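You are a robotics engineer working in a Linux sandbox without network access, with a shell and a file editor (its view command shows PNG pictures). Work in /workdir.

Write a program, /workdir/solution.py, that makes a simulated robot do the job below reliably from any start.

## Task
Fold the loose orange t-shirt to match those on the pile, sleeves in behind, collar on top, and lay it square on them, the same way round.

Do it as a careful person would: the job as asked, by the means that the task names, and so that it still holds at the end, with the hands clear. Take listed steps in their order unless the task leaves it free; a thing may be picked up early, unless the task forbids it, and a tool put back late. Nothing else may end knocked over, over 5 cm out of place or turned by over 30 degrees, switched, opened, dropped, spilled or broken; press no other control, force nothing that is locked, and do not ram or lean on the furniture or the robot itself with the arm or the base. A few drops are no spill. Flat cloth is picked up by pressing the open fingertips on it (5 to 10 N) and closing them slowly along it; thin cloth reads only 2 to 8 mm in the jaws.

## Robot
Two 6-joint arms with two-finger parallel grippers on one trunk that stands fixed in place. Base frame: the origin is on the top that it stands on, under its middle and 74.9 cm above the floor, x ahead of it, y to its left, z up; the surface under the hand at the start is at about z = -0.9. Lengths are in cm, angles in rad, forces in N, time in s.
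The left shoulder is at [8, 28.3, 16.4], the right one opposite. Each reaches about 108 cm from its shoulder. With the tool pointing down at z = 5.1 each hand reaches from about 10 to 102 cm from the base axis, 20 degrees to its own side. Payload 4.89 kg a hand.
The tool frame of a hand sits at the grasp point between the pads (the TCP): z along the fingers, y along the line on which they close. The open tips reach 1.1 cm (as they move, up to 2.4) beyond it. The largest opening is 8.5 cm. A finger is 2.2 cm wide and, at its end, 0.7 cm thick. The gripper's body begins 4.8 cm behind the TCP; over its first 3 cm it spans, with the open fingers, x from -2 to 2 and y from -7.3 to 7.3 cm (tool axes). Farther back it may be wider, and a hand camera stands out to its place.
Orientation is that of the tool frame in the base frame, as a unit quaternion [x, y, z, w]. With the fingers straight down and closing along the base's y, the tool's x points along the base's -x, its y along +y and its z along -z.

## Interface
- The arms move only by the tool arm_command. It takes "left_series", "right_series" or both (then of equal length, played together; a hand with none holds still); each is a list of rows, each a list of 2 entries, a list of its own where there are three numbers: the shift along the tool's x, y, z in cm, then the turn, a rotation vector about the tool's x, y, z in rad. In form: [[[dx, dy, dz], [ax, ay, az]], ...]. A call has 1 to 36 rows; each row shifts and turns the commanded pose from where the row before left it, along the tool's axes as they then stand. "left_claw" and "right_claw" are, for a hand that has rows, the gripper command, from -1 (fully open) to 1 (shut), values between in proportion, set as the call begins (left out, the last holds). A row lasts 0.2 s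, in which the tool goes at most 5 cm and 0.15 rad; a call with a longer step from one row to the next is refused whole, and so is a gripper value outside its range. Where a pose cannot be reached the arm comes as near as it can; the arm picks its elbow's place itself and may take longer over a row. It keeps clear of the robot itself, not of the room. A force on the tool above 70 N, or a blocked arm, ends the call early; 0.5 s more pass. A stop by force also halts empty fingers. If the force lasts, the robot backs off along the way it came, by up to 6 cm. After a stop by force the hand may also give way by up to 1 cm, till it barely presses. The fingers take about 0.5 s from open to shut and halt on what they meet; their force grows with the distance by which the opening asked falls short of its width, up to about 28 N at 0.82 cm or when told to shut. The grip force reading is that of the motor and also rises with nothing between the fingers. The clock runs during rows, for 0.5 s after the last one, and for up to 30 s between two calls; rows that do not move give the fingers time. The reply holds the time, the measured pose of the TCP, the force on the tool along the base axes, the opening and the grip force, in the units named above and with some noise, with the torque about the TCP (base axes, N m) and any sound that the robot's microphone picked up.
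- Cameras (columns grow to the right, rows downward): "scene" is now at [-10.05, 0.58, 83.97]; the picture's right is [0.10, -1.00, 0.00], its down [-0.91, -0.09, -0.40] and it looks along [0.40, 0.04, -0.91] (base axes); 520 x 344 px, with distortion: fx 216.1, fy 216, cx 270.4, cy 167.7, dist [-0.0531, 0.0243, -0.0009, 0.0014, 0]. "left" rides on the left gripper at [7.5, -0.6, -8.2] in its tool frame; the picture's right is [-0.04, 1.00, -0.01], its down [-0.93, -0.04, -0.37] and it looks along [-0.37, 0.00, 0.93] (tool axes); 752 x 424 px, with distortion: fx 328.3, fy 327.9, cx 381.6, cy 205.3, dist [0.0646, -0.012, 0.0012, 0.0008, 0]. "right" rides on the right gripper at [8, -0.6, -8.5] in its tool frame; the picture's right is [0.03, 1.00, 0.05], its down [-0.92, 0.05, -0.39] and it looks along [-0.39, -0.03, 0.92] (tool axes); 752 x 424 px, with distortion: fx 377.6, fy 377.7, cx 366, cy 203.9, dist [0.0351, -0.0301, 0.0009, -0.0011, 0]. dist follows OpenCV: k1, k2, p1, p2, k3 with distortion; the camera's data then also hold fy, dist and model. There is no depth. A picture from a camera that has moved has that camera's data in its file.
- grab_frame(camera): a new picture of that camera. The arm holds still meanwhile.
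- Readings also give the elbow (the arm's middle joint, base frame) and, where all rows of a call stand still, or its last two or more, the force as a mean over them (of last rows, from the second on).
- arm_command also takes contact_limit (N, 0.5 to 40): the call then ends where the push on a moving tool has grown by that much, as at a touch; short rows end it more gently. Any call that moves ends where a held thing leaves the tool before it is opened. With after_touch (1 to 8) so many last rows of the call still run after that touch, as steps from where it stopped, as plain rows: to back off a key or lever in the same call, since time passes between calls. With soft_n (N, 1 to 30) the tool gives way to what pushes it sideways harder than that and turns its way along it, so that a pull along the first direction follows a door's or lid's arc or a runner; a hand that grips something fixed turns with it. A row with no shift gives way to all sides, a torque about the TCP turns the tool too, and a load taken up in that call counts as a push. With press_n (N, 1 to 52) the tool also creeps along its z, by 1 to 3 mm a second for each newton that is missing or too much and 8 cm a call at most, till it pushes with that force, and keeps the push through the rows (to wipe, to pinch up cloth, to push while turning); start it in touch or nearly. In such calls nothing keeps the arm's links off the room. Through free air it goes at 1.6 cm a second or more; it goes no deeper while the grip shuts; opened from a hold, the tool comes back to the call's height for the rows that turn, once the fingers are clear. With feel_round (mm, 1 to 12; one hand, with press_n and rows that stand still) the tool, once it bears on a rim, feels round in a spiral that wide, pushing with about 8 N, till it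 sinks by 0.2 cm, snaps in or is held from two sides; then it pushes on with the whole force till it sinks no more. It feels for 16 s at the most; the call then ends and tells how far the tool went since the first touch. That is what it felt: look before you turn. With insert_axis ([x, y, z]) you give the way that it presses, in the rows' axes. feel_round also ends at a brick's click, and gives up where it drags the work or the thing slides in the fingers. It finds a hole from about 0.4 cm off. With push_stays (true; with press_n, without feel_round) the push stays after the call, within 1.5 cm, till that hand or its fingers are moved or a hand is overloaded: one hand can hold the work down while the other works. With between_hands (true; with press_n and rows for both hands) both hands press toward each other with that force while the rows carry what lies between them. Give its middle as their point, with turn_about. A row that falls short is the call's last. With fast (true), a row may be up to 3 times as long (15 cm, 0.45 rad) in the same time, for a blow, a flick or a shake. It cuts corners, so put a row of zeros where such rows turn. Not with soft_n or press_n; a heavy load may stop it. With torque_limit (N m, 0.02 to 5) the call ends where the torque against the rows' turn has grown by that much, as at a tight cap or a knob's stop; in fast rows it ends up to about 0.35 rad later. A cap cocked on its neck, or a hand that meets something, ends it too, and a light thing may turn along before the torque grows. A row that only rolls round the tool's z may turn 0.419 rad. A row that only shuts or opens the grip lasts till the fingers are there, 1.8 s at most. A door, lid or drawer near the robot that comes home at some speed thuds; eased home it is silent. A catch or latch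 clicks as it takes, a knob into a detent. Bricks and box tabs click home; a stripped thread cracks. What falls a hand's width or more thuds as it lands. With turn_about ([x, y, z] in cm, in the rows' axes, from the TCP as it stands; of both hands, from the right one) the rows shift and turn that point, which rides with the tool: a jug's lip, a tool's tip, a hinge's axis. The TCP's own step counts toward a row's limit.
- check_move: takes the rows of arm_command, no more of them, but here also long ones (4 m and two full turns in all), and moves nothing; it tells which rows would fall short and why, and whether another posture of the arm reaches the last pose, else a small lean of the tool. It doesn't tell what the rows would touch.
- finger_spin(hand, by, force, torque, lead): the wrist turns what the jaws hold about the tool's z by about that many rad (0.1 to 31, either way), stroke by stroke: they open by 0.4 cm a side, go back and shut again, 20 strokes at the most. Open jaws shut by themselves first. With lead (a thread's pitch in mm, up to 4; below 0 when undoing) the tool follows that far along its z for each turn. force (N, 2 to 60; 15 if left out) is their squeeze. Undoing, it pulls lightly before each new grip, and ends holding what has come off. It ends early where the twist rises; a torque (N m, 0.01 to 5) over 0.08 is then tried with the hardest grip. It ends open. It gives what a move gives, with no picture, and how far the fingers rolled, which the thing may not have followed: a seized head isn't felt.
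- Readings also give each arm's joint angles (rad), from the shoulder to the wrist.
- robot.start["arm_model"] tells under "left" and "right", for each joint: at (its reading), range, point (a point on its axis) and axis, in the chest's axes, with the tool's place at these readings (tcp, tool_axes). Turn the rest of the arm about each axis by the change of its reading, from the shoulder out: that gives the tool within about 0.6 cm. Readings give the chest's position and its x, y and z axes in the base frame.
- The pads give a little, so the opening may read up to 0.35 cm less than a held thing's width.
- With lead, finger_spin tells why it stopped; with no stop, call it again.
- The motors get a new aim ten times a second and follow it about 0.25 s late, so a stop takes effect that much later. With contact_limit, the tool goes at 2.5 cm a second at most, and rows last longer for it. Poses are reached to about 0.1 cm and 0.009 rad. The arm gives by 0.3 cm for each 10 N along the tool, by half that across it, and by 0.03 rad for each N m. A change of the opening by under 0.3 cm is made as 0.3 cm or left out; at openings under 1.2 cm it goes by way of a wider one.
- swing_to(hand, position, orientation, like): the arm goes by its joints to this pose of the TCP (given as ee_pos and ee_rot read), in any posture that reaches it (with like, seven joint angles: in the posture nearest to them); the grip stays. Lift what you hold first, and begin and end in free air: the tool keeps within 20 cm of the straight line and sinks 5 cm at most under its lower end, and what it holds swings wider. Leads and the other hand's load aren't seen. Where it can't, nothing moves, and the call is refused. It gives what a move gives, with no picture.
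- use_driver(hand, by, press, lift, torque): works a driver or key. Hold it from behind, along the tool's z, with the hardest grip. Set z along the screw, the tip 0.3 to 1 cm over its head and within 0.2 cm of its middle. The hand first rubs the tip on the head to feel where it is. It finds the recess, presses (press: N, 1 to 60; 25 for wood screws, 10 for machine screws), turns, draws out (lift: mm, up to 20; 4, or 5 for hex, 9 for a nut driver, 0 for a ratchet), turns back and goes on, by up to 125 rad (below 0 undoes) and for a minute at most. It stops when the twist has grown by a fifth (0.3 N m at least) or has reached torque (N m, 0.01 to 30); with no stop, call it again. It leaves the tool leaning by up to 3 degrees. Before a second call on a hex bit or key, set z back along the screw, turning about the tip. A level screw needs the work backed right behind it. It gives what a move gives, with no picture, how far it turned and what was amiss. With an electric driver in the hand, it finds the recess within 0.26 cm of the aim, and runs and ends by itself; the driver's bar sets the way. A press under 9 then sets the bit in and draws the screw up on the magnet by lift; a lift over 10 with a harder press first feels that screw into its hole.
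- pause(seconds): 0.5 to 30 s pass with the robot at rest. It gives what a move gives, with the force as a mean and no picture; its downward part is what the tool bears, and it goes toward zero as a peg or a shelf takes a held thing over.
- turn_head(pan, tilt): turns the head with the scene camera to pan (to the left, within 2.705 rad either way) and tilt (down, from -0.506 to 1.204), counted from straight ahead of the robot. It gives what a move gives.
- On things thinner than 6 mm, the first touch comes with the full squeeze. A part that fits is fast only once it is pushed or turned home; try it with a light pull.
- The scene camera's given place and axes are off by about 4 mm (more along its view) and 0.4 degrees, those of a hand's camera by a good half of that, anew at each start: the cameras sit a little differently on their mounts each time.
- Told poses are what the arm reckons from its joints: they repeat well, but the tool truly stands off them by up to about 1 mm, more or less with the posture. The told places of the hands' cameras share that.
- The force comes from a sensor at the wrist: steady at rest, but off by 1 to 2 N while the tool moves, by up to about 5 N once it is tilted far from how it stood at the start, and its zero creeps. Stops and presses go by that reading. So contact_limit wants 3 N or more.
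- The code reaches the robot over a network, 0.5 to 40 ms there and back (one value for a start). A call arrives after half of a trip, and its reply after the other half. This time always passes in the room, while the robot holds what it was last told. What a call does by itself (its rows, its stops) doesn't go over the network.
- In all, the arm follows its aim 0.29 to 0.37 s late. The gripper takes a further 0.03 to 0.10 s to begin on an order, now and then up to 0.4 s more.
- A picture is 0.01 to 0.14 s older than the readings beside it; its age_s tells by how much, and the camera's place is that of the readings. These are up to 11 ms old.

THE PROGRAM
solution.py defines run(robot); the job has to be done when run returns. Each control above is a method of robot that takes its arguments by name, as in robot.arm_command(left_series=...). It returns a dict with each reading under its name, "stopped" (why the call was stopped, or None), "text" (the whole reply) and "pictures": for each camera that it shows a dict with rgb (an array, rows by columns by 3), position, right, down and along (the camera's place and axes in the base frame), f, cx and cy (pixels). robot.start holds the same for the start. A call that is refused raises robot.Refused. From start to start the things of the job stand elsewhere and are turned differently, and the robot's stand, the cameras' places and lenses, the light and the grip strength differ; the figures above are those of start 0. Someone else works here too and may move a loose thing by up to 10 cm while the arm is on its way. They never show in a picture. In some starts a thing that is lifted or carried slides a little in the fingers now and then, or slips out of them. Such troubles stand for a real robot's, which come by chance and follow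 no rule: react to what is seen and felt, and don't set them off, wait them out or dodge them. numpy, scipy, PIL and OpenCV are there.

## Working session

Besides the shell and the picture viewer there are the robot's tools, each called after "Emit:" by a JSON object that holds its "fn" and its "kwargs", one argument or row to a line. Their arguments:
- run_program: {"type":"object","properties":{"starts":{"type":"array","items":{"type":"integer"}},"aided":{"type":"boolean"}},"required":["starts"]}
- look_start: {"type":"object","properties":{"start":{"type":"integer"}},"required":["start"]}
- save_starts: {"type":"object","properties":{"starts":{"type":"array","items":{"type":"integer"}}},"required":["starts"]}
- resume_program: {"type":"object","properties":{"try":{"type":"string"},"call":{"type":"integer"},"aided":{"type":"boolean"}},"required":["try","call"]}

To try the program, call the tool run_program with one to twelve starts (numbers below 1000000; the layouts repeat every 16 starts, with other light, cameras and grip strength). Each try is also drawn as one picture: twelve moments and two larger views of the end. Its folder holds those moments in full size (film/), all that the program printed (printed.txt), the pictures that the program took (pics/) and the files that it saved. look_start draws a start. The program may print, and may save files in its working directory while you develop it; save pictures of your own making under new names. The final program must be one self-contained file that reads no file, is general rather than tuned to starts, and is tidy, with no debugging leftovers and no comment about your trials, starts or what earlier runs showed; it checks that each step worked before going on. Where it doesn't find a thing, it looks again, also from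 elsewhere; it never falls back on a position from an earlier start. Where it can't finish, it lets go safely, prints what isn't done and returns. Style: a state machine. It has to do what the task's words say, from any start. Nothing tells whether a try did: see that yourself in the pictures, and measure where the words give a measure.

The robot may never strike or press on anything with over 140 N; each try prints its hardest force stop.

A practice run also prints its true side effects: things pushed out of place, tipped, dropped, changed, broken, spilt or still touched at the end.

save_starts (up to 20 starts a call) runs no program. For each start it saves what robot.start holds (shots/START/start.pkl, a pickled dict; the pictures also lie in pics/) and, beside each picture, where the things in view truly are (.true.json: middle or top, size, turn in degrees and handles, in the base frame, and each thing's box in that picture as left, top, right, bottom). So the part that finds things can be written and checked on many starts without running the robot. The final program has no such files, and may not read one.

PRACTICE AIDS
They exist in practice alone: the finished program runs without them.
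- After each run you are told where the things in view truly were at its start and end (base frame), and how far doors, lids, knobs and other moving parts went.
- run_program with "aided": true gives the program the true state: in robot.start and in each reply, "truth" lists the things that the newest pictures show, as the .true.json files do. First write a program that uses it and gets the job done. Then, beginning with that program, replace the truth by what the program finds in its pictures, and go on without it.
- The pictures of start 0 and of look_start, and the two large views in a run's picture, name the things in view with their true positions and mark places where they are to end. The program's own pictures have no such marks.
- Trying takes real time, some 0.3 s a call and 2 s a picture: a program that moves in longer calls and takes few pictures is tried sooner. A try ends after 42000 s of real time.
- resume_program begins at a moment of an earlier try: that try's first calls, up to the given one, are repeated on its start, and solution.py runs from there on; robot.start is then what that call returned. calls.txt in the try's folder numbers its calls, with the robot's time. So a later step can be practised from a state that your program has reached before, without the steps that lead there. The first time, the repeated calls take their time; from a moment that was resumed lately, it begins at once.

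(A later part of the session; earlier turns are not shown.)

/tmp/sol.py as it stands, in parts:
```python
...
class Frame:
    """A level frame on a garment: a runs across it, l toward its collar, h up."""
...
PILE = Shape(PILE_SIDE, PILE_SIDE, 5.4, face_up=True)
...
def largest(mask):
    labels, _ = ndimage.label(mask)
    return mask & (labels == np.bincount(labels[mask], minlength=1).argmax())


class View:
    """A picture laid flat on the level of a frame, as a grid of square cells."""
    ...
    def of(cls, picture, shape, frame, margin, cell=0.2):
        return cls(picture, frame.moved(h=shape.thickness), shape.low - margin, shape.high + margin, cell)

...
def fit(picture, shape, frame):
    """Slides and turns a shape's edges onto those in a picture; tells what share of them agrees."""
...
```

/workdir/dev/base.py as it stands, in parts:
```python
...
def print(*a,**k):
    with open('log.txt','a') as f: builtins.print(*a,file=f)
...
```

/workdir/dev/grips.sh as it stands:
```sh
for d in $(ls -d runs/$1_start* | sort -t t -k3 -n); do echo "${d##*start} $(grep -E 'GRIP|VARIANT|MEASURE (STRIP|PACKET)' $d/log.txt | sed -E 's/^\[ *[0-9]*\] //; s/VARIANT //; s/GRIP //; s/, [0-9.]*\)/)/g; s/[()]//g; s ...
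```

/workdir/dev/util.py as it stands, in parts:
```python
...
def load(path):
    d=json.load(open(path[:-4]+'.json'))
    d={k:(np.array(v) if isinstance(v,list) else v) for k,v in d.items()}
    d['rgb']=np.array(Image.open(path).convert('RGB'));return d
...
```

Emit:
{"fn": "run_program", "kwargs": {
  "starts": [1008,1009,1010,1012,1013,1014,1015,1016,1017,1019,1021,1023]
}}

```text
start 1008: the program ran to its end; ended at 259 s after 136 calls; force stops 0; side effects: none; picture: runs/030_start1008/film.png
truly, at the start (base frame, cm): orange t-shirt middle [33.4, 2.9, -0.7], its own corners (two of the hem, then the upper outer ends) [[5.4, -2.5, -0.8], [29.6, -25.3, -0.7], [59.4, -6.2, -0.8], [22.8, 28.5, -0.6]], the middle of its top edge [47.3, 17.7, -0.8], 100% lying open; folded orange t-shirt middle [60.5, -28.2, 4.0]; folded orange t-shirt middle [60.0, -27.8, 2.0]; folded orange t-shirt middle [60.3, -28.6, 0.0]
truly, at the end (base frame, cm): orange t-shirt middle [59.9, -28.5, 4.8], its own corners (two of the hem, then the upper outer ends) [[62.0, -17.2, 5.2], [66.0, -21.0, 5.1], [55.4, -23.0, 5.8], [63.9, -29.3, 4.4]], the middle of its top edge [64.8, -18.6, 4.9], 26% lying open; folded orange t-shirt middle [60.4, -28.2, 3.0]; folded orange t-shirt middle [59.9, -27.8, 1.5]; folded orange t-shirt middle [60.3, -28.6, -0.1]
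The shirt is turned by 0 degrees and overhangs the pile by 0.3 cm.
The shirt lies folded on the pile.

start 1009: the program ran to its end; ended at 248 s after 138 calls; force stops 0; side effects: none; picture: runs/030_start1009/film.png
truly, at the start (base frame, cm): orange t-shirt middle [48.2, 23.0, -0.3], its own corners (two of the hem, then the upper outer ends) [[25.5, 40.2, -0.3], [24.7, 6.9, -0.3], [59.1, -2.5, -0.2], [60.3, 47.9, -0.2]], the middle of its top edge [68.5, 22.5, -0.3], 100% lying open; folded orange t-shirt middle [25.8, -14.4, 4.4]; folded orange t-shirt middle [25.3, -14.0, 2.4]; folded orange t-shirt middle [25.6, -14.8, 0.5]
truly, at the end (base frame, cm): orange t-shirt middle [25.2, -15.3, 5.4], its own corners (two of the hem, then the upper outer ends) [[25.6, -5.5, 5.0], [33.2, -7.5, 5.0], [20.3, -10.3, 6.5], [30.4, -16.7, 5.4]], the middle of its top edge [29.8, -4.6, 5.4], 26% lying open
The shirt is turned by 2 degrees and overhangs the pile by 0.5 cm.
The shirt lies folded on the pile.

start 1010: the program ran to its end; ended at 257 s after 138 calls; force stops 0; side effects: none; picture: runs/030_start1010/film.png
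truly, at the start (base frame, cm): orange t-shirt middle [40.6, 1.3, -0.2], its own corners (two of the hem, then the upper outer ends) [[13.2, 9.2, -0.2], [24.4, -22.1, -0.2], [59.9, -18.6, -0.1], [42.9, 28.9, -0.2]], the middle of its top edge [59.7, 8.1, -0.2], 100% lying open; folded orange t-shirt middle [47.1, -46.5, 4.5]; folded orange t-shirt middle [47.6, -46.3, 2.5]; folded orange t-shirt middle [46.8, -46.2, 0.5]
truly, at the end (base frame, cm): orange t-shirt middle [46.2, -46.6, 5.8], its own corners (two of the hem, then the upper outer ends) [[54.9, -51.1, 5.1], [48.5, -53.5, 5.3], [53.3, -47.3, 6.8], [43.4, -50.0, 5.4]], the middle of its top edge [51.3, -55.7, 6.5], 25% lying open; folded orange t-shirt middle [47.0, -46.5, 3.9]; folded orange t-shirt middle [47.6, -46.3, 2.3]; folded orange t-shirt middle [46.8, -46.1, 0.5]
The shirt is turned by 2 degrees and overhangs the pile by 0.9 cm.
The shirt lies folded on the pile.

start 1012: the program ran to its end; ended at 265 s after 137 calls; force stops 0; side effects: none; picture: runs/030_start1012/film.png
truly, at the start (base frame, cm): orange t-shirt middle [27.1, 2.4, 0.0], its own corners (two of the hem, then the upper outer ends) [[3.1, -13.0, -0.1], [34.1, -25.3, 0.0], [54.8, 3.8, 0.0], [7.9, 22.3, 0.0]], the middle of its top edge [34.6, 21.3, -0.1], 100% lying open; folded orange t-shirt middle [55.9, -21.1, 4.7]; folded orange t-shirt middle [55.6, -20.6, 2.7]; folded orange t-shirt middle [55.5, -21.4, 0.7]
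truly, at the end (base frame, cm): orange t-shirt middle [55.2, -21.2, 6.2], its own corners (two of the hem, then the upper outer ends) [[60.8, -13.4, 5.5], [64.1, -17.5, 5.9], [55.5, -16.2, 6.6], [61.8, -24.4, 6.9]], the middle of its top edge [64.6, -14.6, 5.9], 24% lying open; folded orange t-shirt middle [55.8, -21.1, 4.2]; folded orange t-shirt middle [55.5, -20.6, 2.5]; folded orange t-shirt middle [55.5, -21.4, 0.7]
The shirt is turned by 1 degrees and overhangs the pile by 0.7 cm.
The shirt lies folded on the pile.

start 1013: the program ran to its end; ended at 268 s after 138 calls; force stops 0; side effects: none; picture: runs/030_start1013/film.png
truly, at the start (base frame, cm): orange t-shirt middle [42.0, 7.7, -0.5], its own corners (two of the hem, then the upper outer ends) [[14.4, 14.8, -0.6], [26.4, -16.2, -0.5], [61.7, -11.7, -0.4], [43.5, 35.3, -0.5]], the middle of its top edge [60.9, 15.0, -0.6], 100% lying open; folded orange t-shirt middle [54.4, -43.0, 4.2]; folded orange t-shirt middle [54.3, -42.4, 2.2]; folded orange t-shirt middle [53.9, -43.2, 0.2]
truly, at the end (base frame, cm): orange t-shirt middle [53.8, -43.7, 5.4], its own corners (two of the hem, then the upper outer ends) [[61.8, -36.5, 5.0], [63.4, -43.7, 5.0], [54.9, -39.4, 4.9], [58.9, -49.2, 5.9]], the middle of its top edge [65.1, -40.5, 5.3], 26% lying open; folded orange t-shirt middle [54.3, -43.0, 3.4]; folded orange t-shirt middle [54.2, -42.4, 1.8]; folded orange t-shirt middle [53.9, -43.2, 0.1]
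The shirt is turned by 1 degrees and overhangs the pile by 0.9 cm.
The shirt lies folded on the pile.

start 1014: the program ran to its end; ended at 285 s after 141 calls; force stops 0; side effects: none; picture: runs/030_start1014/film.png
truly, at the start (base frame, cm): orange t-shirt middle [46.4, 24.9, 0.2], its own corners (two of the hem, then the upper outer ends) [[28.5, 47.2, 0.2], [19.6, 15.1, 0.2], [50.7, -2.4, 0.3], [64.1, 46.2, 0.2]], the middle of its top edge [65.9, 19.6, 0.2], 100% lying open; folded orange t-shirt middle [23.9, -14.6, 4.9]; folded orange t-shirt middle [24.4, -14.3, 2.9]; folded orange t-shirt middle [23.6, -14.3, 1.0]
truly, at the end (base frame, cm): orange t-shirt middle [23.2, -12.7, 6.3], its own corners (two of the hem, then the upper outer ends) [[32.4, -16.9, 6.0], [25.1, -22.6, 5.4], [29.7, -11.0, 7.1], [20.1, -16.6, 6.0]], the middle of its top edge [32.1, -20.8, 6.3], 28% lying open
The shirt is turned by 2 degrees and overhangs the pile by 0.8 cm.
The shirt lies folded on the pile.

start 1015: the program ran to its end; ended at 254 s after 138 calls; force stops 0; side effects: none; picture: runs/030_start1015/film.png
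truly, at the start (base frame, cm): orange t-shirt middle [27.7, -14.9, 0.1], its own corners (two of the hem, then the upper outer ends) [[55.8, -19.7, 0.0], [41.3, 10.2, 0.1], [6.4, 2.8, 0.2], [28.5, -42.5, 0.1]], the middle of its top edge [9.5, -23.7, 0.0], 100% lying open
truly, at the end (base frame, cm): orange t-shirt middle [31.9, 37.3, 5.6], its own corners (two of the hem, then the upper outer ends) [[23.9, 29.9, 5.7], [22.0, 36.9, 5.1], [31.2, 30.1, 6.4], [28.1, 41.1, 5.1]], the middle of its top edge [20.7, 33.1, 5.7], 26% lying open; folded orange t-shirt middle [31.3, 37.4, 3.8]; folded orange t-shirt middle [31.5, 36.8, 2.2]
The shirt is turned by 0 degrees and overhangs the pile by 0.9 cm.
The shirt lies folded on the pile.

start 1016: the program ran to its end; ended at 261 s after 138 calls; force stops 0; side effects: none; picture: runs/030_start1016/film.png
truly, at the start (base frame, cm): orange t-shirt middle [39.0, -2.4, -0.8], its own corners (two of the hem, then the upper outer ends) [[12.3, 7.8, -0.8], [20.8, -24.4, -0.8], [56.4, -23.9, -0.7], [43.6, 24.9, -0.7]], the middle of its top edge [58.6, 2.7, -0.8], 100% lying open; folded orange t-shirt middle [46.6, -40.2, 4.0]; folded orange t-shirt middle [47.0, -39.7, 1.9]; folded orange t-shirt middle [46.2, -40.0, 0.0]
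truly, at the end (base frame, cm): orange t-shirt middle [45.9, -39.5, 5.3], its own corners (two of the hem, then the upper outer ends) [[56.3, -41.4, 4.7], [51.1, -47.0, 4.5], [51.2, -35.6, 6.0], [44.0, -43.2, 5.0]], the middle of its top edge [56.0, -45.0, 5.0], 26% lying open; folded orange t-shirt middle [46.6, -40.2, 3.4]; folded orange t-shirt middle [47.0, -39.7, 1.7]; folded orange t-shirt middle [46.2, -40.0, -0.1]
The shirt is turned by 2 degrees and overhangs the pile by 1.3 cm.
The shirt lies folded on the pile.

start 1017: the program ran to its end; ended at 251 s after 137 calls; force stops 0; side effects: none; picture: runs/030_start1017/film.png
truly, at the start (base frame, cm): orange t-shirt middle [42.0, 20.0, -0.4], its own corners (two of the hem, then the upper outer ends) [[21.0, 39.4, -0.4], [16.9, 6.3, -0.4], [50.2, -6.5, -0.3], [56.5, 43.6, -0.3]], the middle of its top edge [62.1, 17.5, -0.4], 100% lying open; folded orange t-shirt middle [21.7, -12.5, 4.4]; folded orange t-shirt middle [21.8, -11.9, 2.4]; folded orange t-shirt middle [21.3, -12.6, 0.4]
truly, at the end (base frame, cm): orange t-shirt middle [20.7, -12.3, 5.5], its own corners (two of the hem, then the upper outer ends) [[29.9, -9.4, 5.2], [30.5, -14.7, 4.9], [23.0, -6.0, 6.3], [22.7, -16.5, 5.1]], the middle of its top edge [32.7, -11.8, 6.1], 27% lying open
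The shirt is turned by 4 degrees and overhangs the pile by 0.9 cm.
The shirt lies folded on the pile.

start 1019: the program ran to its end; ended at 259 s after 138 calls; force stops 0; side effects: none; picture: runs/030_start1019/film.png
truly, at the start (base frame, cm): orange t-shirt middle [36.7, 6.1, -0.6], its own corners (two of the hem, then the upper outer ends) [[30.6, 34.0, -0.6], [8.4, 9.2, -0.6], [28.4, -20.3, -0.5], [62.1, 17.2, -0.5]], the middle of its top edge [51.8, -7.4, -0.6], 100% lying open
truly, at the end (base frame, cm): orange t-shirt middle [-8.3, -17.1, 5.2], its own corners (two of the hem, then the upper outer ends) [[0.3, -22.7, 5.4], [-5.3, -26.2, 4.8], [-1.5, -15.7, 5.5], [-12.1, -22.2, 5.1]], the middle of its top edge [-1.2, -26.7, 5.3], 27% lying open
The shirt is turned by 3 degrees and overhangs the pile by 1.3 cm.
The shirt lies folded on the pile.

start 1021: the program ran to its end; ended at 293 s after 139 calls; force stops 0; side effects: none; picture: runs/030_start1021/film.png
truly, at the start (base frame, cm): orange t-shirt middle [35.2, 8.3, 0.1], its own corners (two of the hem, then the upper outer ends) [[20.3, 32.6, 0.0], [7.4, 1.9, 0.1], [36.1, -19.4, 0.1], [55.5, 27.2, 0.1]], the middle of its top edge [53.9, 0.5, 0.0], 100% lying open
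truly, at the end (base frame, cm): orange t-shirt middle [-10.6, -23.3, 6.4], its own corners (two of the hem, then the upper outer ends) [[-2.4, -18.5, 5.8], [-2.1, -24.6, 5.8], [-7.4, -16.8, 7.2], [-8.5, -28.4, 6.2]], the middle of its top edge [2.1, -21.3, 6.0], 29% lying open
The shirt is turned by 3 degrees and overhangs the pile by 2.8 cm.
Not done: set the shirt square on the pile.

start 1023: the program ran to its end; ended at 278 s after 138 calls; force stops 0; side effects: none; picture: runs/030_start1023/film.png
truly, at the start (base frame, cm): orange t-shirt middle [31.8, -20.3, 0.0], its own corners (two of the hem, then the upper outer ends) [[60.1, -23.0, 0.0], [43.3, 5.7, 0.0], [9.9, -4.1, -0.1], [34.5, -47.9, 0.1]], the middle of its top edge [14.2, -30.4, 0.0], 100% lying open; folded orange t-shirt middle [21.5, 24.1, 4.8]; folded orange t-shirt middle [21.5, 23.5, 2.7]; folded orange t-shirt middle [21.9, 24.2, 0.8]
truly, at the end (base frame, cm): orange t-shirt middle [21.5, 24.2, 6.2], its own corners (two of the hem, then the upper outer ends) [[13.2, 19.4, 5.4], [11.0, 23.7, 6.1], [18.8, 17.7, 7.4], [19.3, 29.5, 5.8]], the middle of its top edge [10.2, 22.2, 5.9], 24% lying open
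The shirt is turned by 4 degrees and overhangs the pile by 0.7 cm.
The shirt lies folded on the pile.
```

```bash
cd /workdir && python dev/final.py 030 && python dev/stages.py 030; bash dev/grips.sh 030
```

```text
1008 [0.41, 0.43] [0.41, 0.64] S 1.00 [-0.2 -1.2] [0.76, 0.69] P 1.00 [-0.2 -0.3] [0.92] 
1009 [0.41, 0.36] [0.43, 0.24] S 1.00 [-0.6 -1.9] [0.64, 0.76] P 1.00 [-0.3 -1.1] [1.12] 
1010 [0.67, 0.45] [0.25, 0.25] S 0.98 [ 0.4 -1.9] [0.67, 0.53] P 0.99 [ 0.4 -0.6] [0.95] 
1012 [0.68, 0.57] [0.31, 0.31] S 1.00 [-1.  -1.9] [0.6, 0.83] P 0.99 [-1.  -0.6] [1.17] 
1013 [0.43, 0.48] [0.36, 0.24] S 1.00 [-0.1 -1.4] [0.4, 0.6] P 1.00 [-0.2 -0.6] [1.08] 
1014 [0.48, 0.43] [0.36, 0.2] S 1.00 [ 0.3 -1.7] [0.36, 0.43] P 1.00 [ 0.5 -0.8] [0.8] 
1015 [0.44, 0.37] [0.37, 0.41] S 1.00 [-0.4 -1.2] [0.65, 0.82] P 1.00 [-0.3 -0.7] [1.16] 
1016 [0.43, 0.43] [0.35, 0.23] S 1.00 [ 0.3 -2.1] [0.47, 0.59] P 0.99 [ 0.3 -1.2] [0.9] 
1017 [0.67, 0.45] [0.32, 0.24] S 1.00 [ 0.3 -1.6] [0.45, 0.64] P 1.00 [ 0.3 -0.6] [1.04] 
1019 [0.53, 0.43] [0.28, 0.25] S 1.00 [ 0.1 -1.3] [0.43, 0.47] P 1.00 [ 0.1 -0.7] [0.93] 
1021 [0.64, 0.39] [0.28, 0.23] S 1.00 [ 0.7 -0.3] [0.44, 0.69] P 1.00 [0.4 0.3] [0.87] 
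1023 [0.41, 0.43] [0.28, 0.32] S 1.00 [-0.6 -1.6] [0.69, 0.64] P 1.00 [-0.8 -0.6] [1.08] 
```

View /tmp/f.png

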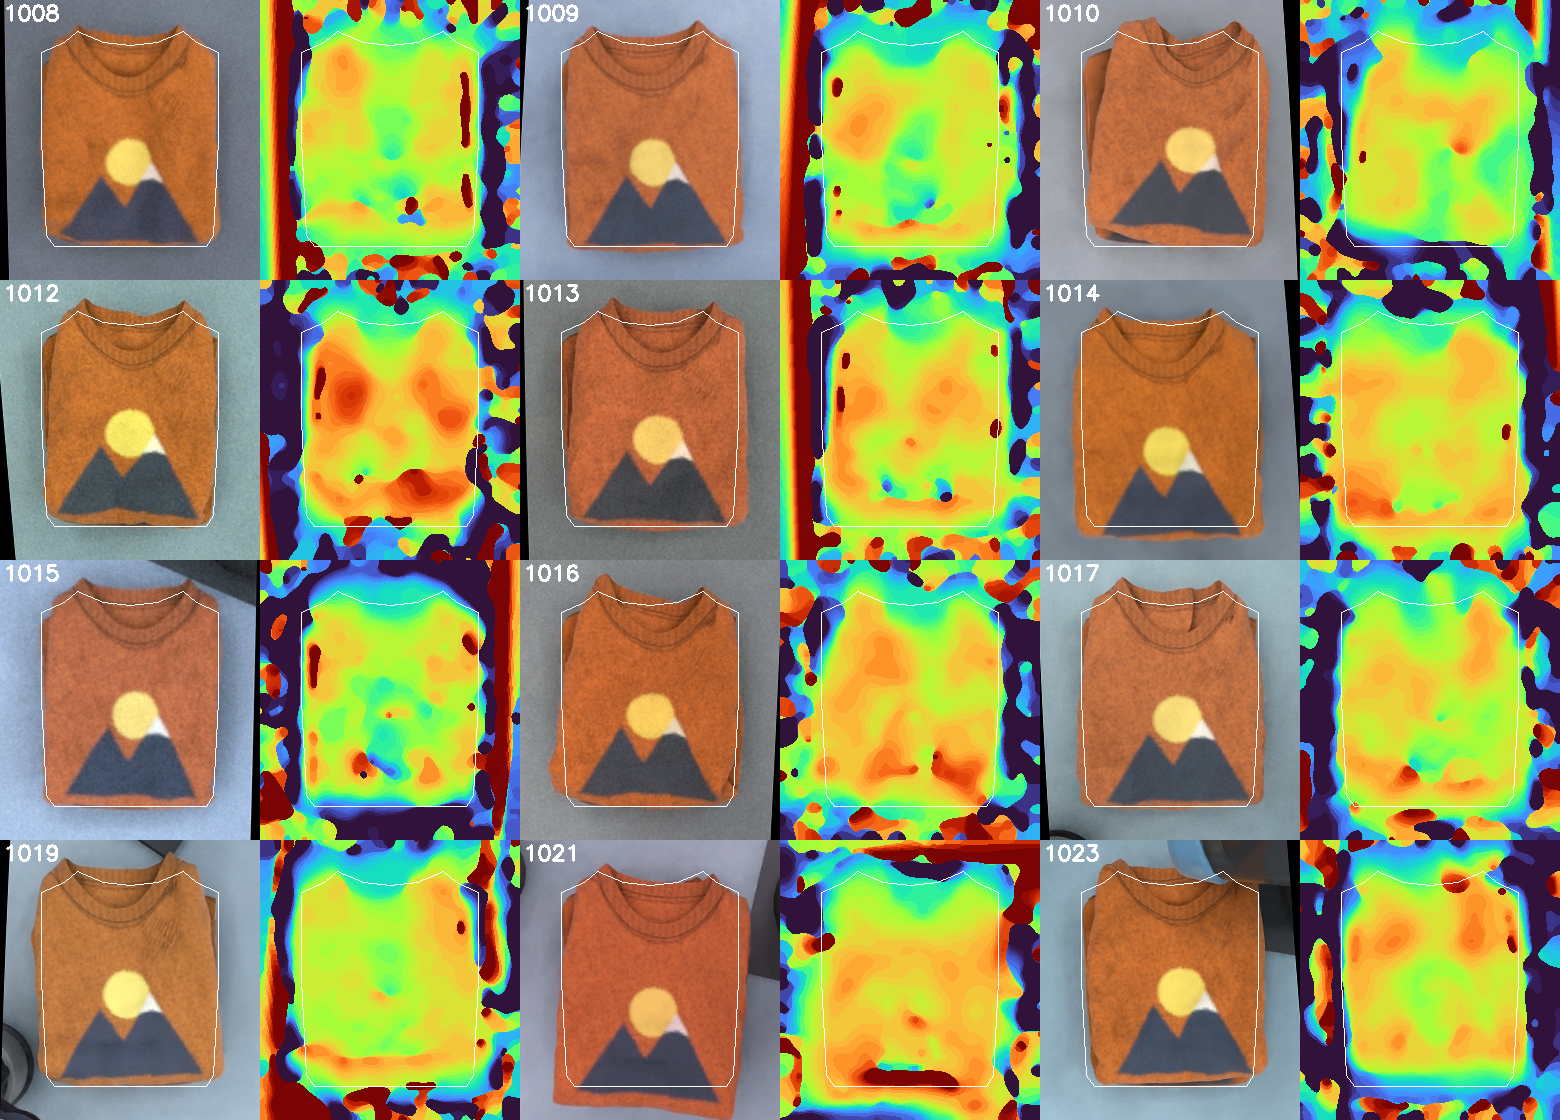

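```bash
cd /workdir && awk '/STATE take_up/{p=1} p' runs/030_start1021/log.txt | cut -c1-210 | head -60; ls runs/030_start1021/film runs/030_start1021/pics | grep -v json
```

```text
[1407] STATE take_up
[1420] 82 t=170 {'right_series': 36, 'right_claw': -1.0, 'left_series': 36, 'left_claw': -1.0}  | l [50.17, 33.03, 39.97] F[0.3, -0.3, 0.0] w8.51 | r [-10.95, -31.63, 30.62] F[0.4, -0.3, 0.4] w8.51 , tilt: [0.0
[1420] BEGIN -3.3 {'right': [[3.41, -0.22, -0.06], [3.41, -0.22, -0.06]]}
[1421] 83 t=172 {'right_series': 2}  | r [-11.05, -31.39, 30.72] F[0.2, -0.6, 0.3] w8.51 , tilt: [0.0, 1.201]
[1422] 84 pic right
[1423] 85 t=173 {'right_series': 5}  | r [-13.24, -23.71, 30.78] F[0.1, -1.3, 0.1] w8.51 , tilt: [0.0, 1.201]
[1424] 86 pic right
[1424] MEASURE PILE [ -7.7 -22.9   0.2] 13 agree 1.00 [0. 0.]
[1424] STATE reach_for
[1433] 88 t=180 {'right_series': 23, 'right_claw': -0.98, 'left_series': 23, 'left_claw': -0.98}  | l [50.08, 33.06, 40.06] F[0.7, 0.1, -0.4] w8.51 | r [47.32, 10.68, 9.72] F[0.1, -0.2, -0.4] w8.51 , tilt: [0.0
[1433] BEGIN 4.0 {'right': [[2.93, 0.02, 0.12], [2.93, 0.0, 0.0]]}
[1440] 89 t=181 {'right_series': 3}  | r [47.28, 10.78, 3.65] F[0.5, -0.8, 0.3] w8.51 , tilt: [0.0, 1.201]
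[1462] 90 t=182 {'contact_limit': 6, 'right_series': 4}  | r [47.26, 10.63, 1.9] F[0.6, -0.1, 0.6] w8.51 , tilt: [0.0, 1.201]
[1499] 91 t=184 {'press_n': 7, 'right_series': 5}  | r [47.31, 10.66, 1.36] F[-1.5, 0.1, 7.0] w8.56 , tilt: [0.0, 1.201]
[1501] 92 pic scene
[1523] 93 t=185 {'press_n': 6, 'right_series': 1, 'right_claw': -0.67}  | r [47.22, 10.13, 1.93] F[0.6, 3.9, 6.6] w7.29 , tilt: [0.0, 1.201]
[1547] 94 t=186 {'press_n': 6, 'right_series': 1, 'right_claw': -0.33}  | r [47.11, 9.6, 2.32] F[0.2, 4.5, 7.3] w5.8 , tilt: [0.0, 1.201]
[1583] 95 t=187 {'press_n': 6, 'right_series': 1, 'right_claw': 0.01}  | r [46.96, 8.9, 2.56] F[1.5, 3.7, 6.3] w4.07 , tilt: [0.0, 1.201]
[1608] 96 t=188 {'press_n': 6, 'right_series': 1, 'right_claw': 0.35}  | r [46.82, 8.32, 2.6] F[0.1, 2.8, 4.7] w2.76 , tilt: [0.0, 1.201]
[1642] 97 t=189 {'press_n': 6, 'right_series': 1, 'right_claw': 0.69}  | r [46.72, 7.7, 2.57] F[0.6, 2.2, 7.0] w1.45 , tilt: [0.0, 1.201]
[1679] 98 t=190 {'right_series': 1, 'right_claw': 1.0}  | r [46.68, 7.58, 2.91] F[0.5, 0.6, 3.0] w0.87 , tilt: [0.0, 1.201]
[1679] GRIP [(0.87, 2.91)]
[1843] 99 t=194 {'right_series': 16}  | r [43.6, -7.15, 27.87] F[0.2, -0.3, -1.3] w0.85 , tilt: [0.0, 1.201]
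[1843] STATE lay_down
[2089] 101 t=200 {'right_series': 24, 'left_series': 24}  | l [50.08, 33.07, 40.05] F[0.7, 0.8, -0.4] w8.51 | r [3.63, -20.38, 27.45] F[0.5, -0.1, -0.4] w0.85 , tilt: [0.0, 1.201]
[2089] BEGIN 4.0 {'right': [[1.8, 0.0, 0.0], [1.8, -0.58, -0.14]]}
[2118] 102 t=201 {'right_series': 3}  | r [3.63, -20.38, 27.45] F[0.5, 0.1, 0.0] w0.85 , tilt: [0.0, 1.201]
[2120] 103 pic scene
[2247] 104 t=205 {'right_series': 14}  | r [-13.54, -24.24, 9.73] F[-0.2, -1.0, 1.0] w0.81 , tilt: [0.0, 1.201]
[2275] 105 t=206 {'right_series': 2, 'right_claw': 0.18}  | r [-11.79, -23.87, 10.24] F[-0.8, -1.9, -0.1] w3.52 , tilt: [0.0, 1.201]
[2304] 106 t=208 {'right_series': 1, 'right_claw': -0.41}  | r [-11.84, -23.94, 11.1] F[0.1, -1.5, -0.2] w6.0 , tilt: [0.0, 1.201]
[2343] 107 t=211 {'right_series': 14, 'right_claw': -1.0}  | r [-18.91, -25.58, 18.15] F[0.4, -0.3, -0.3] w8.51 , tilt: [0.0, 1.201]
[2343] STATE smooth
[2384] 109 t=221 {'left_series': 36, 'left_claw': -1.0, 'right_series': 36, 'right_claw': -1.0}  | l [5.15, -19.37, 21.16] F[0.6, 0.4, -0.2] w8.51 | r [44.19, -63.71, 41.1] F[0.3, 0.6, 0.1] w8.51 , tilt: [0.0, 
[2386] 110 t=223 {'left_series': 8, 'left_claw': -1.0, 'right_series': 8, 'right_claw': -1.0}  | l [-16.5, -22.29, 12.59] F[0.3, 0.5, -0.3] w8.51 | r [44.3, -65.64, 39.97] F[0.3, -0.3, 0.2] w8.51 , tilt: [0.0, 
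[2386] BEGIN -1.3 {'left': [[-2.91, 0.0, 0.0], [-2.91, 0.0, 0.0]]}
[2425] 111 t=226 {'contact_limit': 15, 'left_series': 6}  | l [-16.39, -22.45, 7.42] F[-0.1, 0.6, 0.6] w8.51 , tilt: [0.0, 1.201]
[2449] 112 t=228 {'left_series': 5}  | l [-15.32, -27.27, 12.62] F[0.3, 0.5, -0.4] w8.51 , tilt: [0.0, 1.201]
[2477] 113 t=230 {'contact_limit': 15, 'left_series': 6}  | l [-15.25, -27.27, 7.34] F[0.0, 0.3, 0.9] w8.51 , tilt: [0.0, 1.201]
[2496] 114 t=232 {'left_series': 5}  | l [-11.73, -26.37, 12.65] F[-0.3, 0.1, -0.4] w8.51 , tilt: [0.0, 1.201]
[2519] 115 t=235 {'contact_limit': 15, 'left_series': 6}  | l [-11.73, -26.4, 7.4] F[0.9, 0.4, 1.8] w8.51 , tilt: [0.0, 1.201]
[2535] 116 t=237 {'left_series': 5}  | l [-12.93, -21.65, 12.64] F[-0.4, 0.6, -0.8] w8.51 , tilt: [0.0, 1.201]
[2559] 117 t=240 {'contact_limit': 15, 'left_series': 6}  | l [-12.91, -21.55, 7.33] F[0.0, 0.1, 1.3] w8.51 , tilt: [0.0, 1.201]
[2581] 118 t=241 {'left_series': 5}  | l [-9.36, -20.81, 12.64] F[-0.5, 0.0, -0.4] w8.51 , tilt: [0.0, 1.201]
[2615] 119 t=244 {'contact_limit': 15, 'left_series': 6}  | l [-9.38, -20.73, 7.4] F[0.0, 0.2, 2.1] w8.51 , tilt: [0.0, 1.201]
[2631] 120 t=246 {'left_series': 5}  | l [-8.24, -25.66, 12.58] F[0.5, 0.4, -1.0] w8.51 , tilt: [0.0, 1.201]
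[2648] 121 t=249 {'contact_limit': 15, 'left_series': 6}  | l [-8.27, -25.56, 7.4] F[0.3, 0.1, 0.9] w8.51 , tilt: [0.0, 1.201]
[2658] 122 t=250 {'left_series': 5}  | l [-4.76, -24.82, 12.64] F[0.2, 0.4, -0.3] w8.51 , tilt: [0.0, 1.201]
[2679] 123 t=253 {'contact_limit': 15, 'left_series': 6}  | l [-4.72, -24.82, 7.38] F[0.2, 0.1, 1.3] w8.51 , tilt: [0.0, 1.201]
[2695] 124 t=255 {'left_series': 5}  | l [-5.96, -19.91, 12.63] F[-0.2, 0.2, -0.9] w8.51 , tilt: [0.0, 1.201]
[2716] 125 t=258 {'contact_limit': 15, 'left_series': 6}  | l [-5.86, -20.0, 7.34] F[0.3, 0.3, 0.3] w8.51 , tilt: [0.0, 1.201]
[2729] 126 t=260 {'left_series': 5}  | l [-2.42, -19.08, 12.69] F[-0.3, 0.6, -0.4] w8.51 , tilt: [0.0, 1.201]
[2742] 127 t=263 {'contact_limit': 15, 'left_series': 6}  | l [-2.33, -19.03, 7.29] F[-0.4, 0.1, 0.7] w8.51 , tilt: [0.0, 1.201]
[2753] 128 t=264 {'left_series': 5}  | l [-1.26, -24.03, 12.69] F[-0.1, 0.1, -0.1] w8.51 , tilt: [0.0, 1.201]
[2768] 129 t=267 {'contact_limit': 15, 'left_series': 6}  | l [-1.25, -23.91, 7.28] F[-0.2, 0.3, 0.6] w8.51 , tilt: [0.0, 1.201]
[2781] 130 t=268 {'left_series': 3}  | l [-1.26, -24.0, 12.68] F[0.3, 0.2, -0.8] w8.51 , tilt: [0.0, 1.201]
[2781] STATE take_stock
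[2781] STATE inspect
[2790] 132 t=277 {'right_series': 36, 'right_claw': -1.0, 'left_series': 36, 'left_claw': -1.0}  | l [42.98, 17.43, 39.18] F[-0.6, -0.4, -0.1] w8.51 | r [24.8, -20.95, 46.04] F[0.7, -0.8, 0.3] w8.51 , tilt: [0.
[2802] 133 t=282 {'right_series': 20, 'right_claw': -1.0, 'left_series': 20, 'left_claw': -1.0}  | l [50.44, 32.68, 40.17] F[-0.1, 0.2, -0.5] w8.51 | r [-11.73, -31.57, 33.1] F[0.4, -0.5, 0.0] w8.51 , tilt: [0.
runs/030_start1021/film:
00_0s.png
01_31s.png
02_49s.png
03_75s.png
04_100s.png
05_117s.png
06_132s.png
07_151s.png
08_179s.png
09_213s.png
10_253s.png
11_293s.png

runs/030_start1021/pics:
000_left.png
000_right.png
000_scene.png
004_scene.png
009_right.png
011_right.png
019_scene.png
034_scene.png
039_right.png
041_right.png
050_scene.png
061_scene.png
065_right.png
068_right.png
075_scene.png
090_scene.png
094_right.png
096_right.png
101_right.png
103_right.png
110_scene.png
122_scene.png
160_right.png
162_right.png
```

View /tmp/m.png

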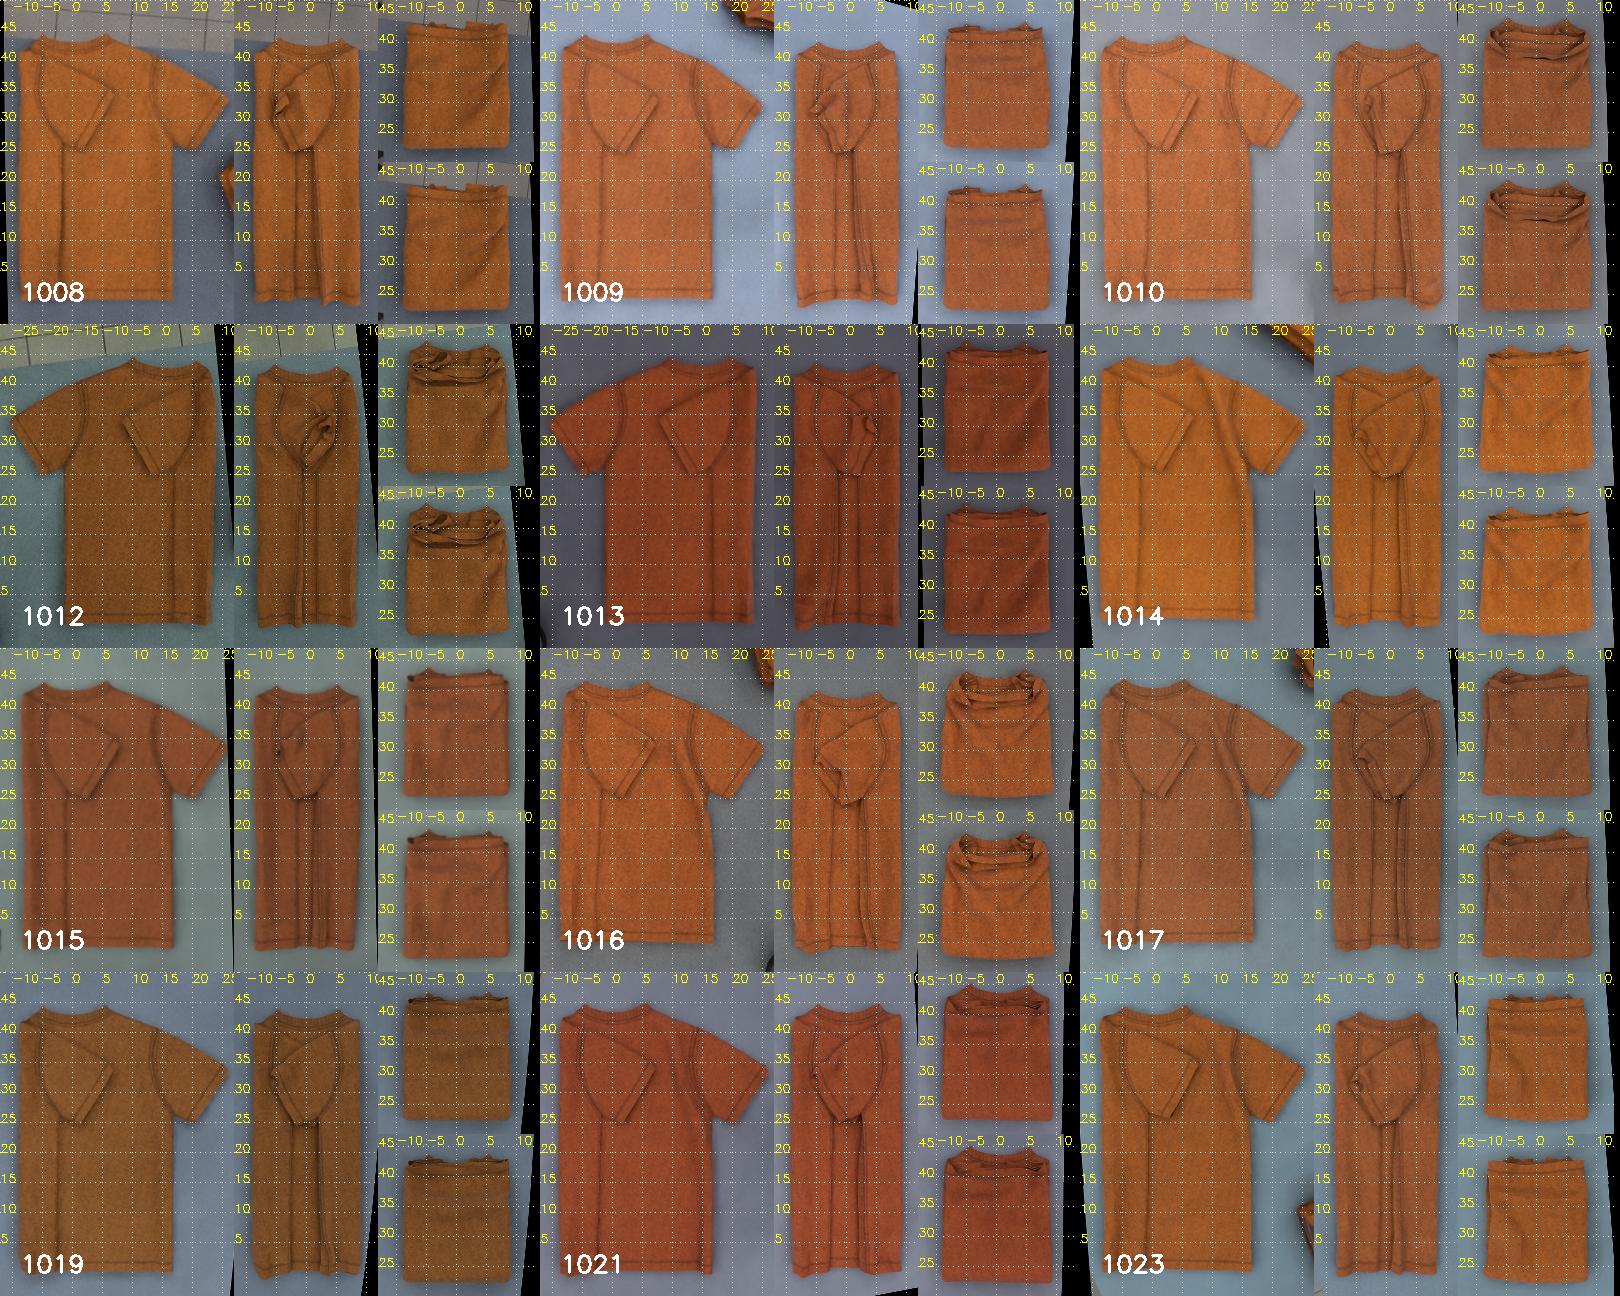

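```bash
cd /workdir && ls runs/030_start1021; cat runs/030_start1021/printed.txt; head -c 600 runs/030_start1021/calls.txt; for d in runs/030_*; do echo $d $(grep "MEASURE" $d/log.txt | sed -E 's/.*MEASURE (\S+) \[.* (\S+) *\] \S+ agree.*/\1 \2/' ); grep BEGIN $d/log.txt | sed -n '6p;10p' | cut -c8-200; done
```

```text
calls.txt
film
film.png
log.txt
pics
printed.txt
rec.pkl
solution.py
The shirt is turned by 3 degrees and overhangs the pile by 2.8 cm.
Not done: set the shirt square on the pile.
1 0.1 s check_move
2 3.2 s arm_command
3 4.3 s turn_head
4 4.3 s grab_frame
5 5.9 s check_move
6 11.4 s arm_command
7 12.5 s arm_command
8 12.5 s grab_frame
9 14.2 s arm_command
10 14.3 s grab_frame
11 30.6 s check_move
12 38.5 s arm_command
13 39.8 s arm_command
14 41.3 s arm_command
15 43.0 s arm_command
16 43.0 s grab_frame
17 48.8 s arm_command
18 49.7 s arm_command
19 56.8 s arm_command
20 58.3 s arm_command
21 64.8 s arm_command
22 65.9 s arm_command
23 68.4 s arm_command
24 68.5 s check_move
25 74.0 s arm_command
26 75.0 s turn_head
27 75.0 s grab_frame
28 75.5 s check_move
29 83.4 s arruns/030_start1008 FACE_UP -1.2 HALF+ -1.2 STRIP -1.2 PACKET -1.2 PILE -1.6 STACK -1.6
BEGIN 5.0 {'left': [[-0.76, -0.27, 0.15], [-0.76, -0.04, 0.39]], 'right': [[2.38, 0.27, -0.37], [2.38, 0.5, -0.13]]}
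BEGIN 4.0 {'right': [[-0.48, 0.0, 0.0], [-0.48, -0.28, -0.53]]}
runs/030_start1009 FACE_UP -0.1 HALF+ -0.1 STRIP -0.1 PACKET -0.1 PILE -0.9 STACK -0.9
BEGIN 3.4 {'left': [[-0.05, 0.3, 0.07], [-0.05, 0.28, -0.51]], 'right': [[-0.05, -0.45, 0.1], [-0.05, -0.47, -0.48]]}
BEGIN 1.5 {'right': [[2.68, 0.0, 0.0], [2.68, -0.04, -0.09]]}
runs/030_start1010 FACE_UP -0.4 HALF+ -0.4 STRIP -0.4 PACKET -0.4 PILE -0.6 STACK -0.6
BEGIN 5.5 {'left': [[-2.41, 0.17, 0.26], [-2.41, 0.56, -0.17]], 'right': [[0.73, -0.28, -0.14], [0.73, 0.11, -0.57]]}
BEGIN 4.0 {'right': [[-2.58, 0.0, 0.0], [-2.58, -0.32, 0.51]]}
runs/030_start1012 FACE_UP 0.1 HALF- 0.1 STRIP 0.1 PACKET 0.1 PILE -0.1 STACK -0.1
BEGIN 5.0 {'left': [[-0.77, -0.27, 0.15], [-0.77, 0.13, 0.57]], 'right': [[2.37, 0.16, -0.27], [2.37, 0.56, 0.15]]}
BEGIN 4.0 {'right': [[-0.91, 0.0, 0.0], [-0.91, -0.47, -0.37]]}
runs/030_start1013 FACE_UP -0.7 HALF- -0.7 STRIP -0.7 PACKET -0.7 PILE -1. STACK -1.
BEGIN 5.4 {'left': [[-0.84, -0.26, 0.17], [-0.84, 0.17, 0.56]], 'right': [[2.3, 0.14, -0.28], [2.3, 0.57, 0.11]]}
BEGIN 3.2 {'right': [[-1.23, 0.0, 0.0], [-1.23, -0.42, -0.15]]}
runs/030_start1014 FACE_UP 0.7 HALF+ 0.7 STRIP 0.7 PACKET 0.7 PILE 0.1 STACK 0.1
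BEGIN 4.1 {'left': [[-0.13, 0.46, 0.02], [-0.13, 0.38, -0.55]], 'right': [[-0.13, -0.44, 0.14], [-0.13, -0.51, -0.44]]}
BEGIN 3.7 {'left': [[-2.38, 0.0, 0.0], [-2.38, -0.42, 0.43]]}
runs/030_start1015 FACE_UP 0. HALF+ 0. STRIP 0. PACKET 0. PILE -0.9 STACK -0.9
BEGIN 4.6 {'left': [[0.28, -0.45, -0.05], [0.28, -0.3, -0.6]], 'right': [[0.28, 0.41, 0.2], [0.28, 0.57, -0.36]]}
BEGIN 2.8 {'left': [[1.98, 0.12, -0.28], [1.98, 0.67, -0.04]]}
runs/030_start1016 FACE_UP -0.3 HALF+ -0.3 STRIP -0.3 PACKET -0.3 PILE -1. STACK -1.
BEGIN 6.2 {'left': [[-2.31, 0.24, 0.39], [-2.31, 0.67, -0.0]], 'right': [[0.84, -0.26, -0.17], [0.84, 0.17, -0.56]]}
BEGIN 2.8 {'right': [[-2.0, 0.13, 0.27], [-2.0, -0.42, 0.52]]}
runs/030_start1017 FACE_UP -0.4 HALF+ -0.4 STRIP -0.4 PACKET -0.4 PILE -0.9 STACK -0.9
BEGIN 3.7 {'left': [[0.08, 0.44, 0.12], [0.08, 0.49, -0.46]], 'right': [[0.08, -0.31, 0.06], [0.08, -0.26, -0.52]]}
BEGIN 2.9 {'right': [[1.63, 0.0, 0.0], [1.63, -0.45, -0.03]]}
runs/030_start1019 FACE_UP -0.6 HALF+ -0.6 STRIP -0.6 PACKET -0.6 PILE -1.1 STACK -1.1
BEGIN 6.2 {'left': [[-0.76, -0.16, 0.27], [-0.76, -0.56, -0.15]], 'right': [[2.38, 0.38, -0.25], [2.38, -0.02, -0.67]]}
BEGIN -0.0 {'right': [[0.59, -0.36, -0.01], [0.59, -0.32, -0.06]]}
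runs/030_start1021 FACE_UP -0.1 HALF+ -0.1 STRIP -0.1 PACKET -0.1 PILE 0.2 STACK 0.2
BEGIN 4.6 {'left': [[-0.23, 0.46, -0.02], [-0.23, 0.32, -0.59]], 'right': [[-0.23, -0.42, 0.18], [-0.23, -0.55, -0.38]]}
BEGIN 4.0 {'right': [[1.8, 0.0, 0.0], [1.8, -0.58, -0.14]]}
runs/030_start1023 FACE_UP 0.4 HALF+ 0.4 STRIP 0.4 PACKET 0.4 PILE 0.1 STACK 0.1
BEGIN 3.3 {'left': [[-0.25, -0.42, 0.19], [-0.25, -0.56, -0.38]], 'right': [[-0.25, 0.31, 0.0], [-0.25, 0.17, -0.56]]}
BEGIN 3.2 {'left': [[1.74, -0.21, -0.03], [1.74, 0.58, 0.1]]}
```

```bash
cd /workdir && cat src/*.py > /tmp/sol.py && cat > dev/insp.py <<'EOF'
import sys,glob,pickle,re;sys.path[:0]=['dev','/tmp']
import numpy as np, sol as S
from util import load
from scipy import ndimage
for run in sys.argv[1:]:
  for d in sorted(glob.glob(f'runs/{run}_start*')):
    R=pickle.load(open(d+'/rec.pkl','rb'));M=lambda n:[r for r in R if r['kind']=='MEASURE' and r['shape']==n]
    if not M('PILE') or not M('STACK'): continue
    Q=S.Frame(M('PILE')[0]['o'],M('PILE')[0]['yaw']);P=[r for r in R if r['kind']=='pic'];F=sorted(glob.glob(d+'/pics/*.png'))[3:]
    k=max(i for i,r in enumerate(P) if r['cam']!='scene');p=load(F[k]);p['robot']=np.zeros((0,4))
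    v=S.View.of(p,S.STACK,Q,7);c=S.largest(ndimage.binary_opening(v.orange,iterations=2));X=np.c_[v.a[c],v.l[c]]
    s=S.fit(p,S.STACK,Q);log=open(d+'/log.txt').read();g=re.findall(r'GRIP \[\(([\d.]+), [\d.]+\)\]',log)[-1]
    b=eval(re.findall(r'BEGIN \S+ (.*)',log.split('STATE lay_down')[-1].split('STATE smooth')[0])[-1]);b=np.array(list(b.values())[0]);tilt=-b[1,1:]@Q.along[:2];lean=b[1,1:]@Q.across[:2]
    r,gg,bl=np.moveaxis(v.rgb,-1,0);sun=S.largest(ndimage.binary_opening((gg>.75*r)&(bl<.72*gg)&(abs(v.a)<6),iterations=3))
    print(d[5:].replace('_start',' ').ljust(9),int(d.split('start')[1])%16,'strip %.1f pack %.1f'%(M('STRIP')[-1]['stretch'][1],M('PACKET')[-1]['stretch'][1]),'g',g,'t %.1f %.1f'%(tilt,lean),'| crease %.1f collar %.1f side %.1f'%(S.PILE.low[1]-X[:,1].min(),X[:,1].max()-S.PILE.high[1],abs(X[:,0]).max()-8.85),'sun %.1f %.1f'%(v.a[sun].mean(),v.l[sun].mean()-30.3),'yaw %.0f'%np.degrees(s.frame.yaw-Q.yaw))
EOF
python dev/insp.py 021 024 030
```

```text
021 1     1 strip -1.8 pack -0.8 g 0.97 t 0.0 0.2 | crease 0.8 collar 0.3 side 0.0 sun -0.1 0.9 yaw 3
021 11    11 strip -2.5 pack -1.1 g 1.05 t 0.0 0.2 | crease -0.2 collar 0.7 side -0.4 sun -0.2 1.6 yaw 1
021 12    12 strip -0.9 pack -0.4 g 1.4 t 0.0 -0.2 | crease 0.0 collar 0.7 side 0.0 sun 0.1 2.0 yaw 2
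021 14    14 strip -1.5 pack -0.5 g 1.25 t 0.0 0.2 | crease -0.4 collar 1.3 side 0.0 sun -0.1 2.6 yaw 1
021 15    15 strip -1.2 pack -0.2 g 0.88 t -0.0 -0.2 | crease -0.2 collar 2.9 side 0.9 sun -0.2 4.1 yaw 8
021 2     2 strip -1.1 pack -0.4 g 1.21 t -0.0 -0.2 | crease -0.8 collar 1.7 side 0.7 sun 1.3 2.7 yaw 3
021 21    5 strip -1.2 pack -0.5 g 0.88 t -0.0 0.2 | crease -1.0 collar 1.5 side 0.4 sun 0.9 2.5 yaw 3
021 37    5 strip -1.5 pack -0.6 g 0.96 t -0.0 0.2 | crease -0.8 collar 1.5 side -0.2 sun -0.3 3.1 yaw -1
021 5     5 strip -1.7 pack -0.8 g 0.95 t -0.0 0.2 | crease -0.4 collar 1.1 side -0.2 sun -0.1 1.7 yaw 0
021 6     6 strip -0.5 pack 0.5 g 0.99 t 0.0 -0.1 | crease 1.0 collar 2.7 side 0.2 sun 0.1 3.0 yaw -1
021 7     7 strip -1.2 pack -0.4 g 1.08 t 0.0 -0.2 | crease -0.2 collar 1.1 side 0.6 sun -1.8 2.5 yaw -2
021 8     8 strip -1.7 pack -0.5 g 1.24 t 0.0 -0.3 | crease -0.2 collar 1.1 side 0.2 sun -0.4 2.4 yaw -1
024 15    15 strip -1.4 pack -0.8 g 0.88 t 0.6 0.0 | crease 0.0 collar 0.7 side 0.3 sun 0.3 1.9 yaw 5
024 16    0 strip -1.6 pack -0.6 g 1.07 t 0.6 0.0 | crease 1.0 collar -0.7 side 0.4 sun -0.3 0.4 yaw 0
024 17    1 strip -1.6 pack -0.7 g 1.2 t 0.1 0.0 | crease -0.6 collar 1.5 side -0.3 sun 0.1 3.4 yaw -0
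024 20    4 strip -1.7 pack -0.8 g 0.97 t 0.6 -0.0 | crease 0.0 collar 0.9 side 0.1 sun -0.2 2.6 yaw 0
024 22    6 strip -1.1 pack -0.6 g 1.27 t 0.3 0.0 | crease 0.0 collar 0.7 side 0.6 sun -0.4 1.5 yaw -0
024 23    7 strip -1.7 pack -0.2 g 0.84 t 0.6 -0.3 | crease -0.2 collar 1.5 side 0.0 sun -0.4 3.5 yaw 0
024 26    10 strip -1.3 pack -0.7 g 0.93 t 0.6 0.0 | crease 0.6 collar 0.1 side 0.5 sun 0.0 0.8 yaw 5
024 27    11 strip -1.8 pack -1.0 g 0.92 t 0.1 0.3 | crease 4.2 collar -1.3 side 0.5 sun 1.2 -5.7 yaw 3
024 29    13 strip -2.2 pack -1.5 g 0.97 t 0.6 0.0 | crease -0.2 collar 0.5 side 0.5 sun 1.2 1.8 yaw 5
024 31    15 strip -1.8 pack -0.9 g 0.95 t 0.6 -0.0 | crease 0.4 collar 0.3 side 0.0 sun -0.5 1.7 yaw -1
024 6     6 strip -0.7 pack -0.2 g 0.96 t 0.3 -0.0 | crease -0.4 collar 1.7 side 0.3 sun 0.4 2.8 yaw 4
024 7     7 strip -1.3 pack -0.5 g 0.96 t 0.6 -0.3 | crease 0.4 collar 1.1 side 0.2 sun -1.2 2.4 yaw -3
030 1008  0 strip -1.2 pack -0.3 g 0.92 t 0.6 -0.0 | crease -0.8 collar 0.3 side -0.2 sun -0.2 1.6 yaw -0
030 1009  1 strip -1.9 pack -1.1 g 1.12 t 0.1 0.0 | crease -0.2 collar 0.5 side 0.1 sun 0.2 1.6 yaw 2
030 1010  2 strip -1.9 pack -0.6 g 0.95 t 0.6 -0.0 | crease -0.4 collar 0.9 side 0.7 sun 1.9 2.8 yaw 2
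030 1012  4 strip -1.9 pack -0.6 g 1.17 t 0.6 0.0 | crease -0.6 collar 0.7 side -0.4 sun -0.1 2.4 yaw -1
030 1013  5 strip -1.4 pack -0.6 g 1.08 t 0.4 0.0 | crease -0.4 collar 0.9 side 0.7 sun 0.7 1.9 yaw 1
030 1014  6 strip -1.7 pack -0.8 g 0.8 t 0.6 0.0 | crease 0.8 collar -0.1 side 0.6 sun -0.4 0.8 yaw 2
030 1015  7 strip -1.2 pack -0.7 g 1.16 t 0.6 -0.3 | crease -0.4 collar 0.9 side -0.1 sun 0.4 2.3 yaw 0
030 1016  8 strip -2.1 pack -1.2 g 0.9 t 0.6 -0.3 | crease -0.2 collar 1.3 side 1.0 sun 0.0 2.2 yaw -2
030 1017  9 strip -1.6 pack -0.6 g 1.04 t 0.5 0.0 | crease -0.4 collar 0.9 side 0.3 sun 0.6 2.0 yaw 4
030 1019  11 strip -1.3 pack -0.7 g 0.93 t 0.1 0.3 | crease -1.0 collar 1.3 side 0.8 sun -0.5 2.4 yaw 3
030 1021  13 strip -0.3 pack 0.3 g 0.87 t 0.6 0.0 | crease 3.0 collar 0.3 side 0.9 sun 0.2 0.6 yaw -3
030 1023  15 strip -1.6 pack -0.6 g 1.08 t 0.6 0.0 | crease -0.6 collar 0.7 side 0.5 sun 1.0 2.7 yaw 3
```

Emit:
{"fn": "save_starts", "kwargs": {
  "starts": [1021,1010,1014]
}}

```text
shots/1021: start.pkl, pics/000_scene.true.json, pics/000_right.true.json, pics/000_left.true.json
shots/1010: start.pkl, pics/000_scene.true.json, pics/000_right.true.json, pics/000_left.true.json
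shots/1014: start.pkl, pics/000_scene.true.json, pics/000_right.true.json, pics/000_left.true.json
```

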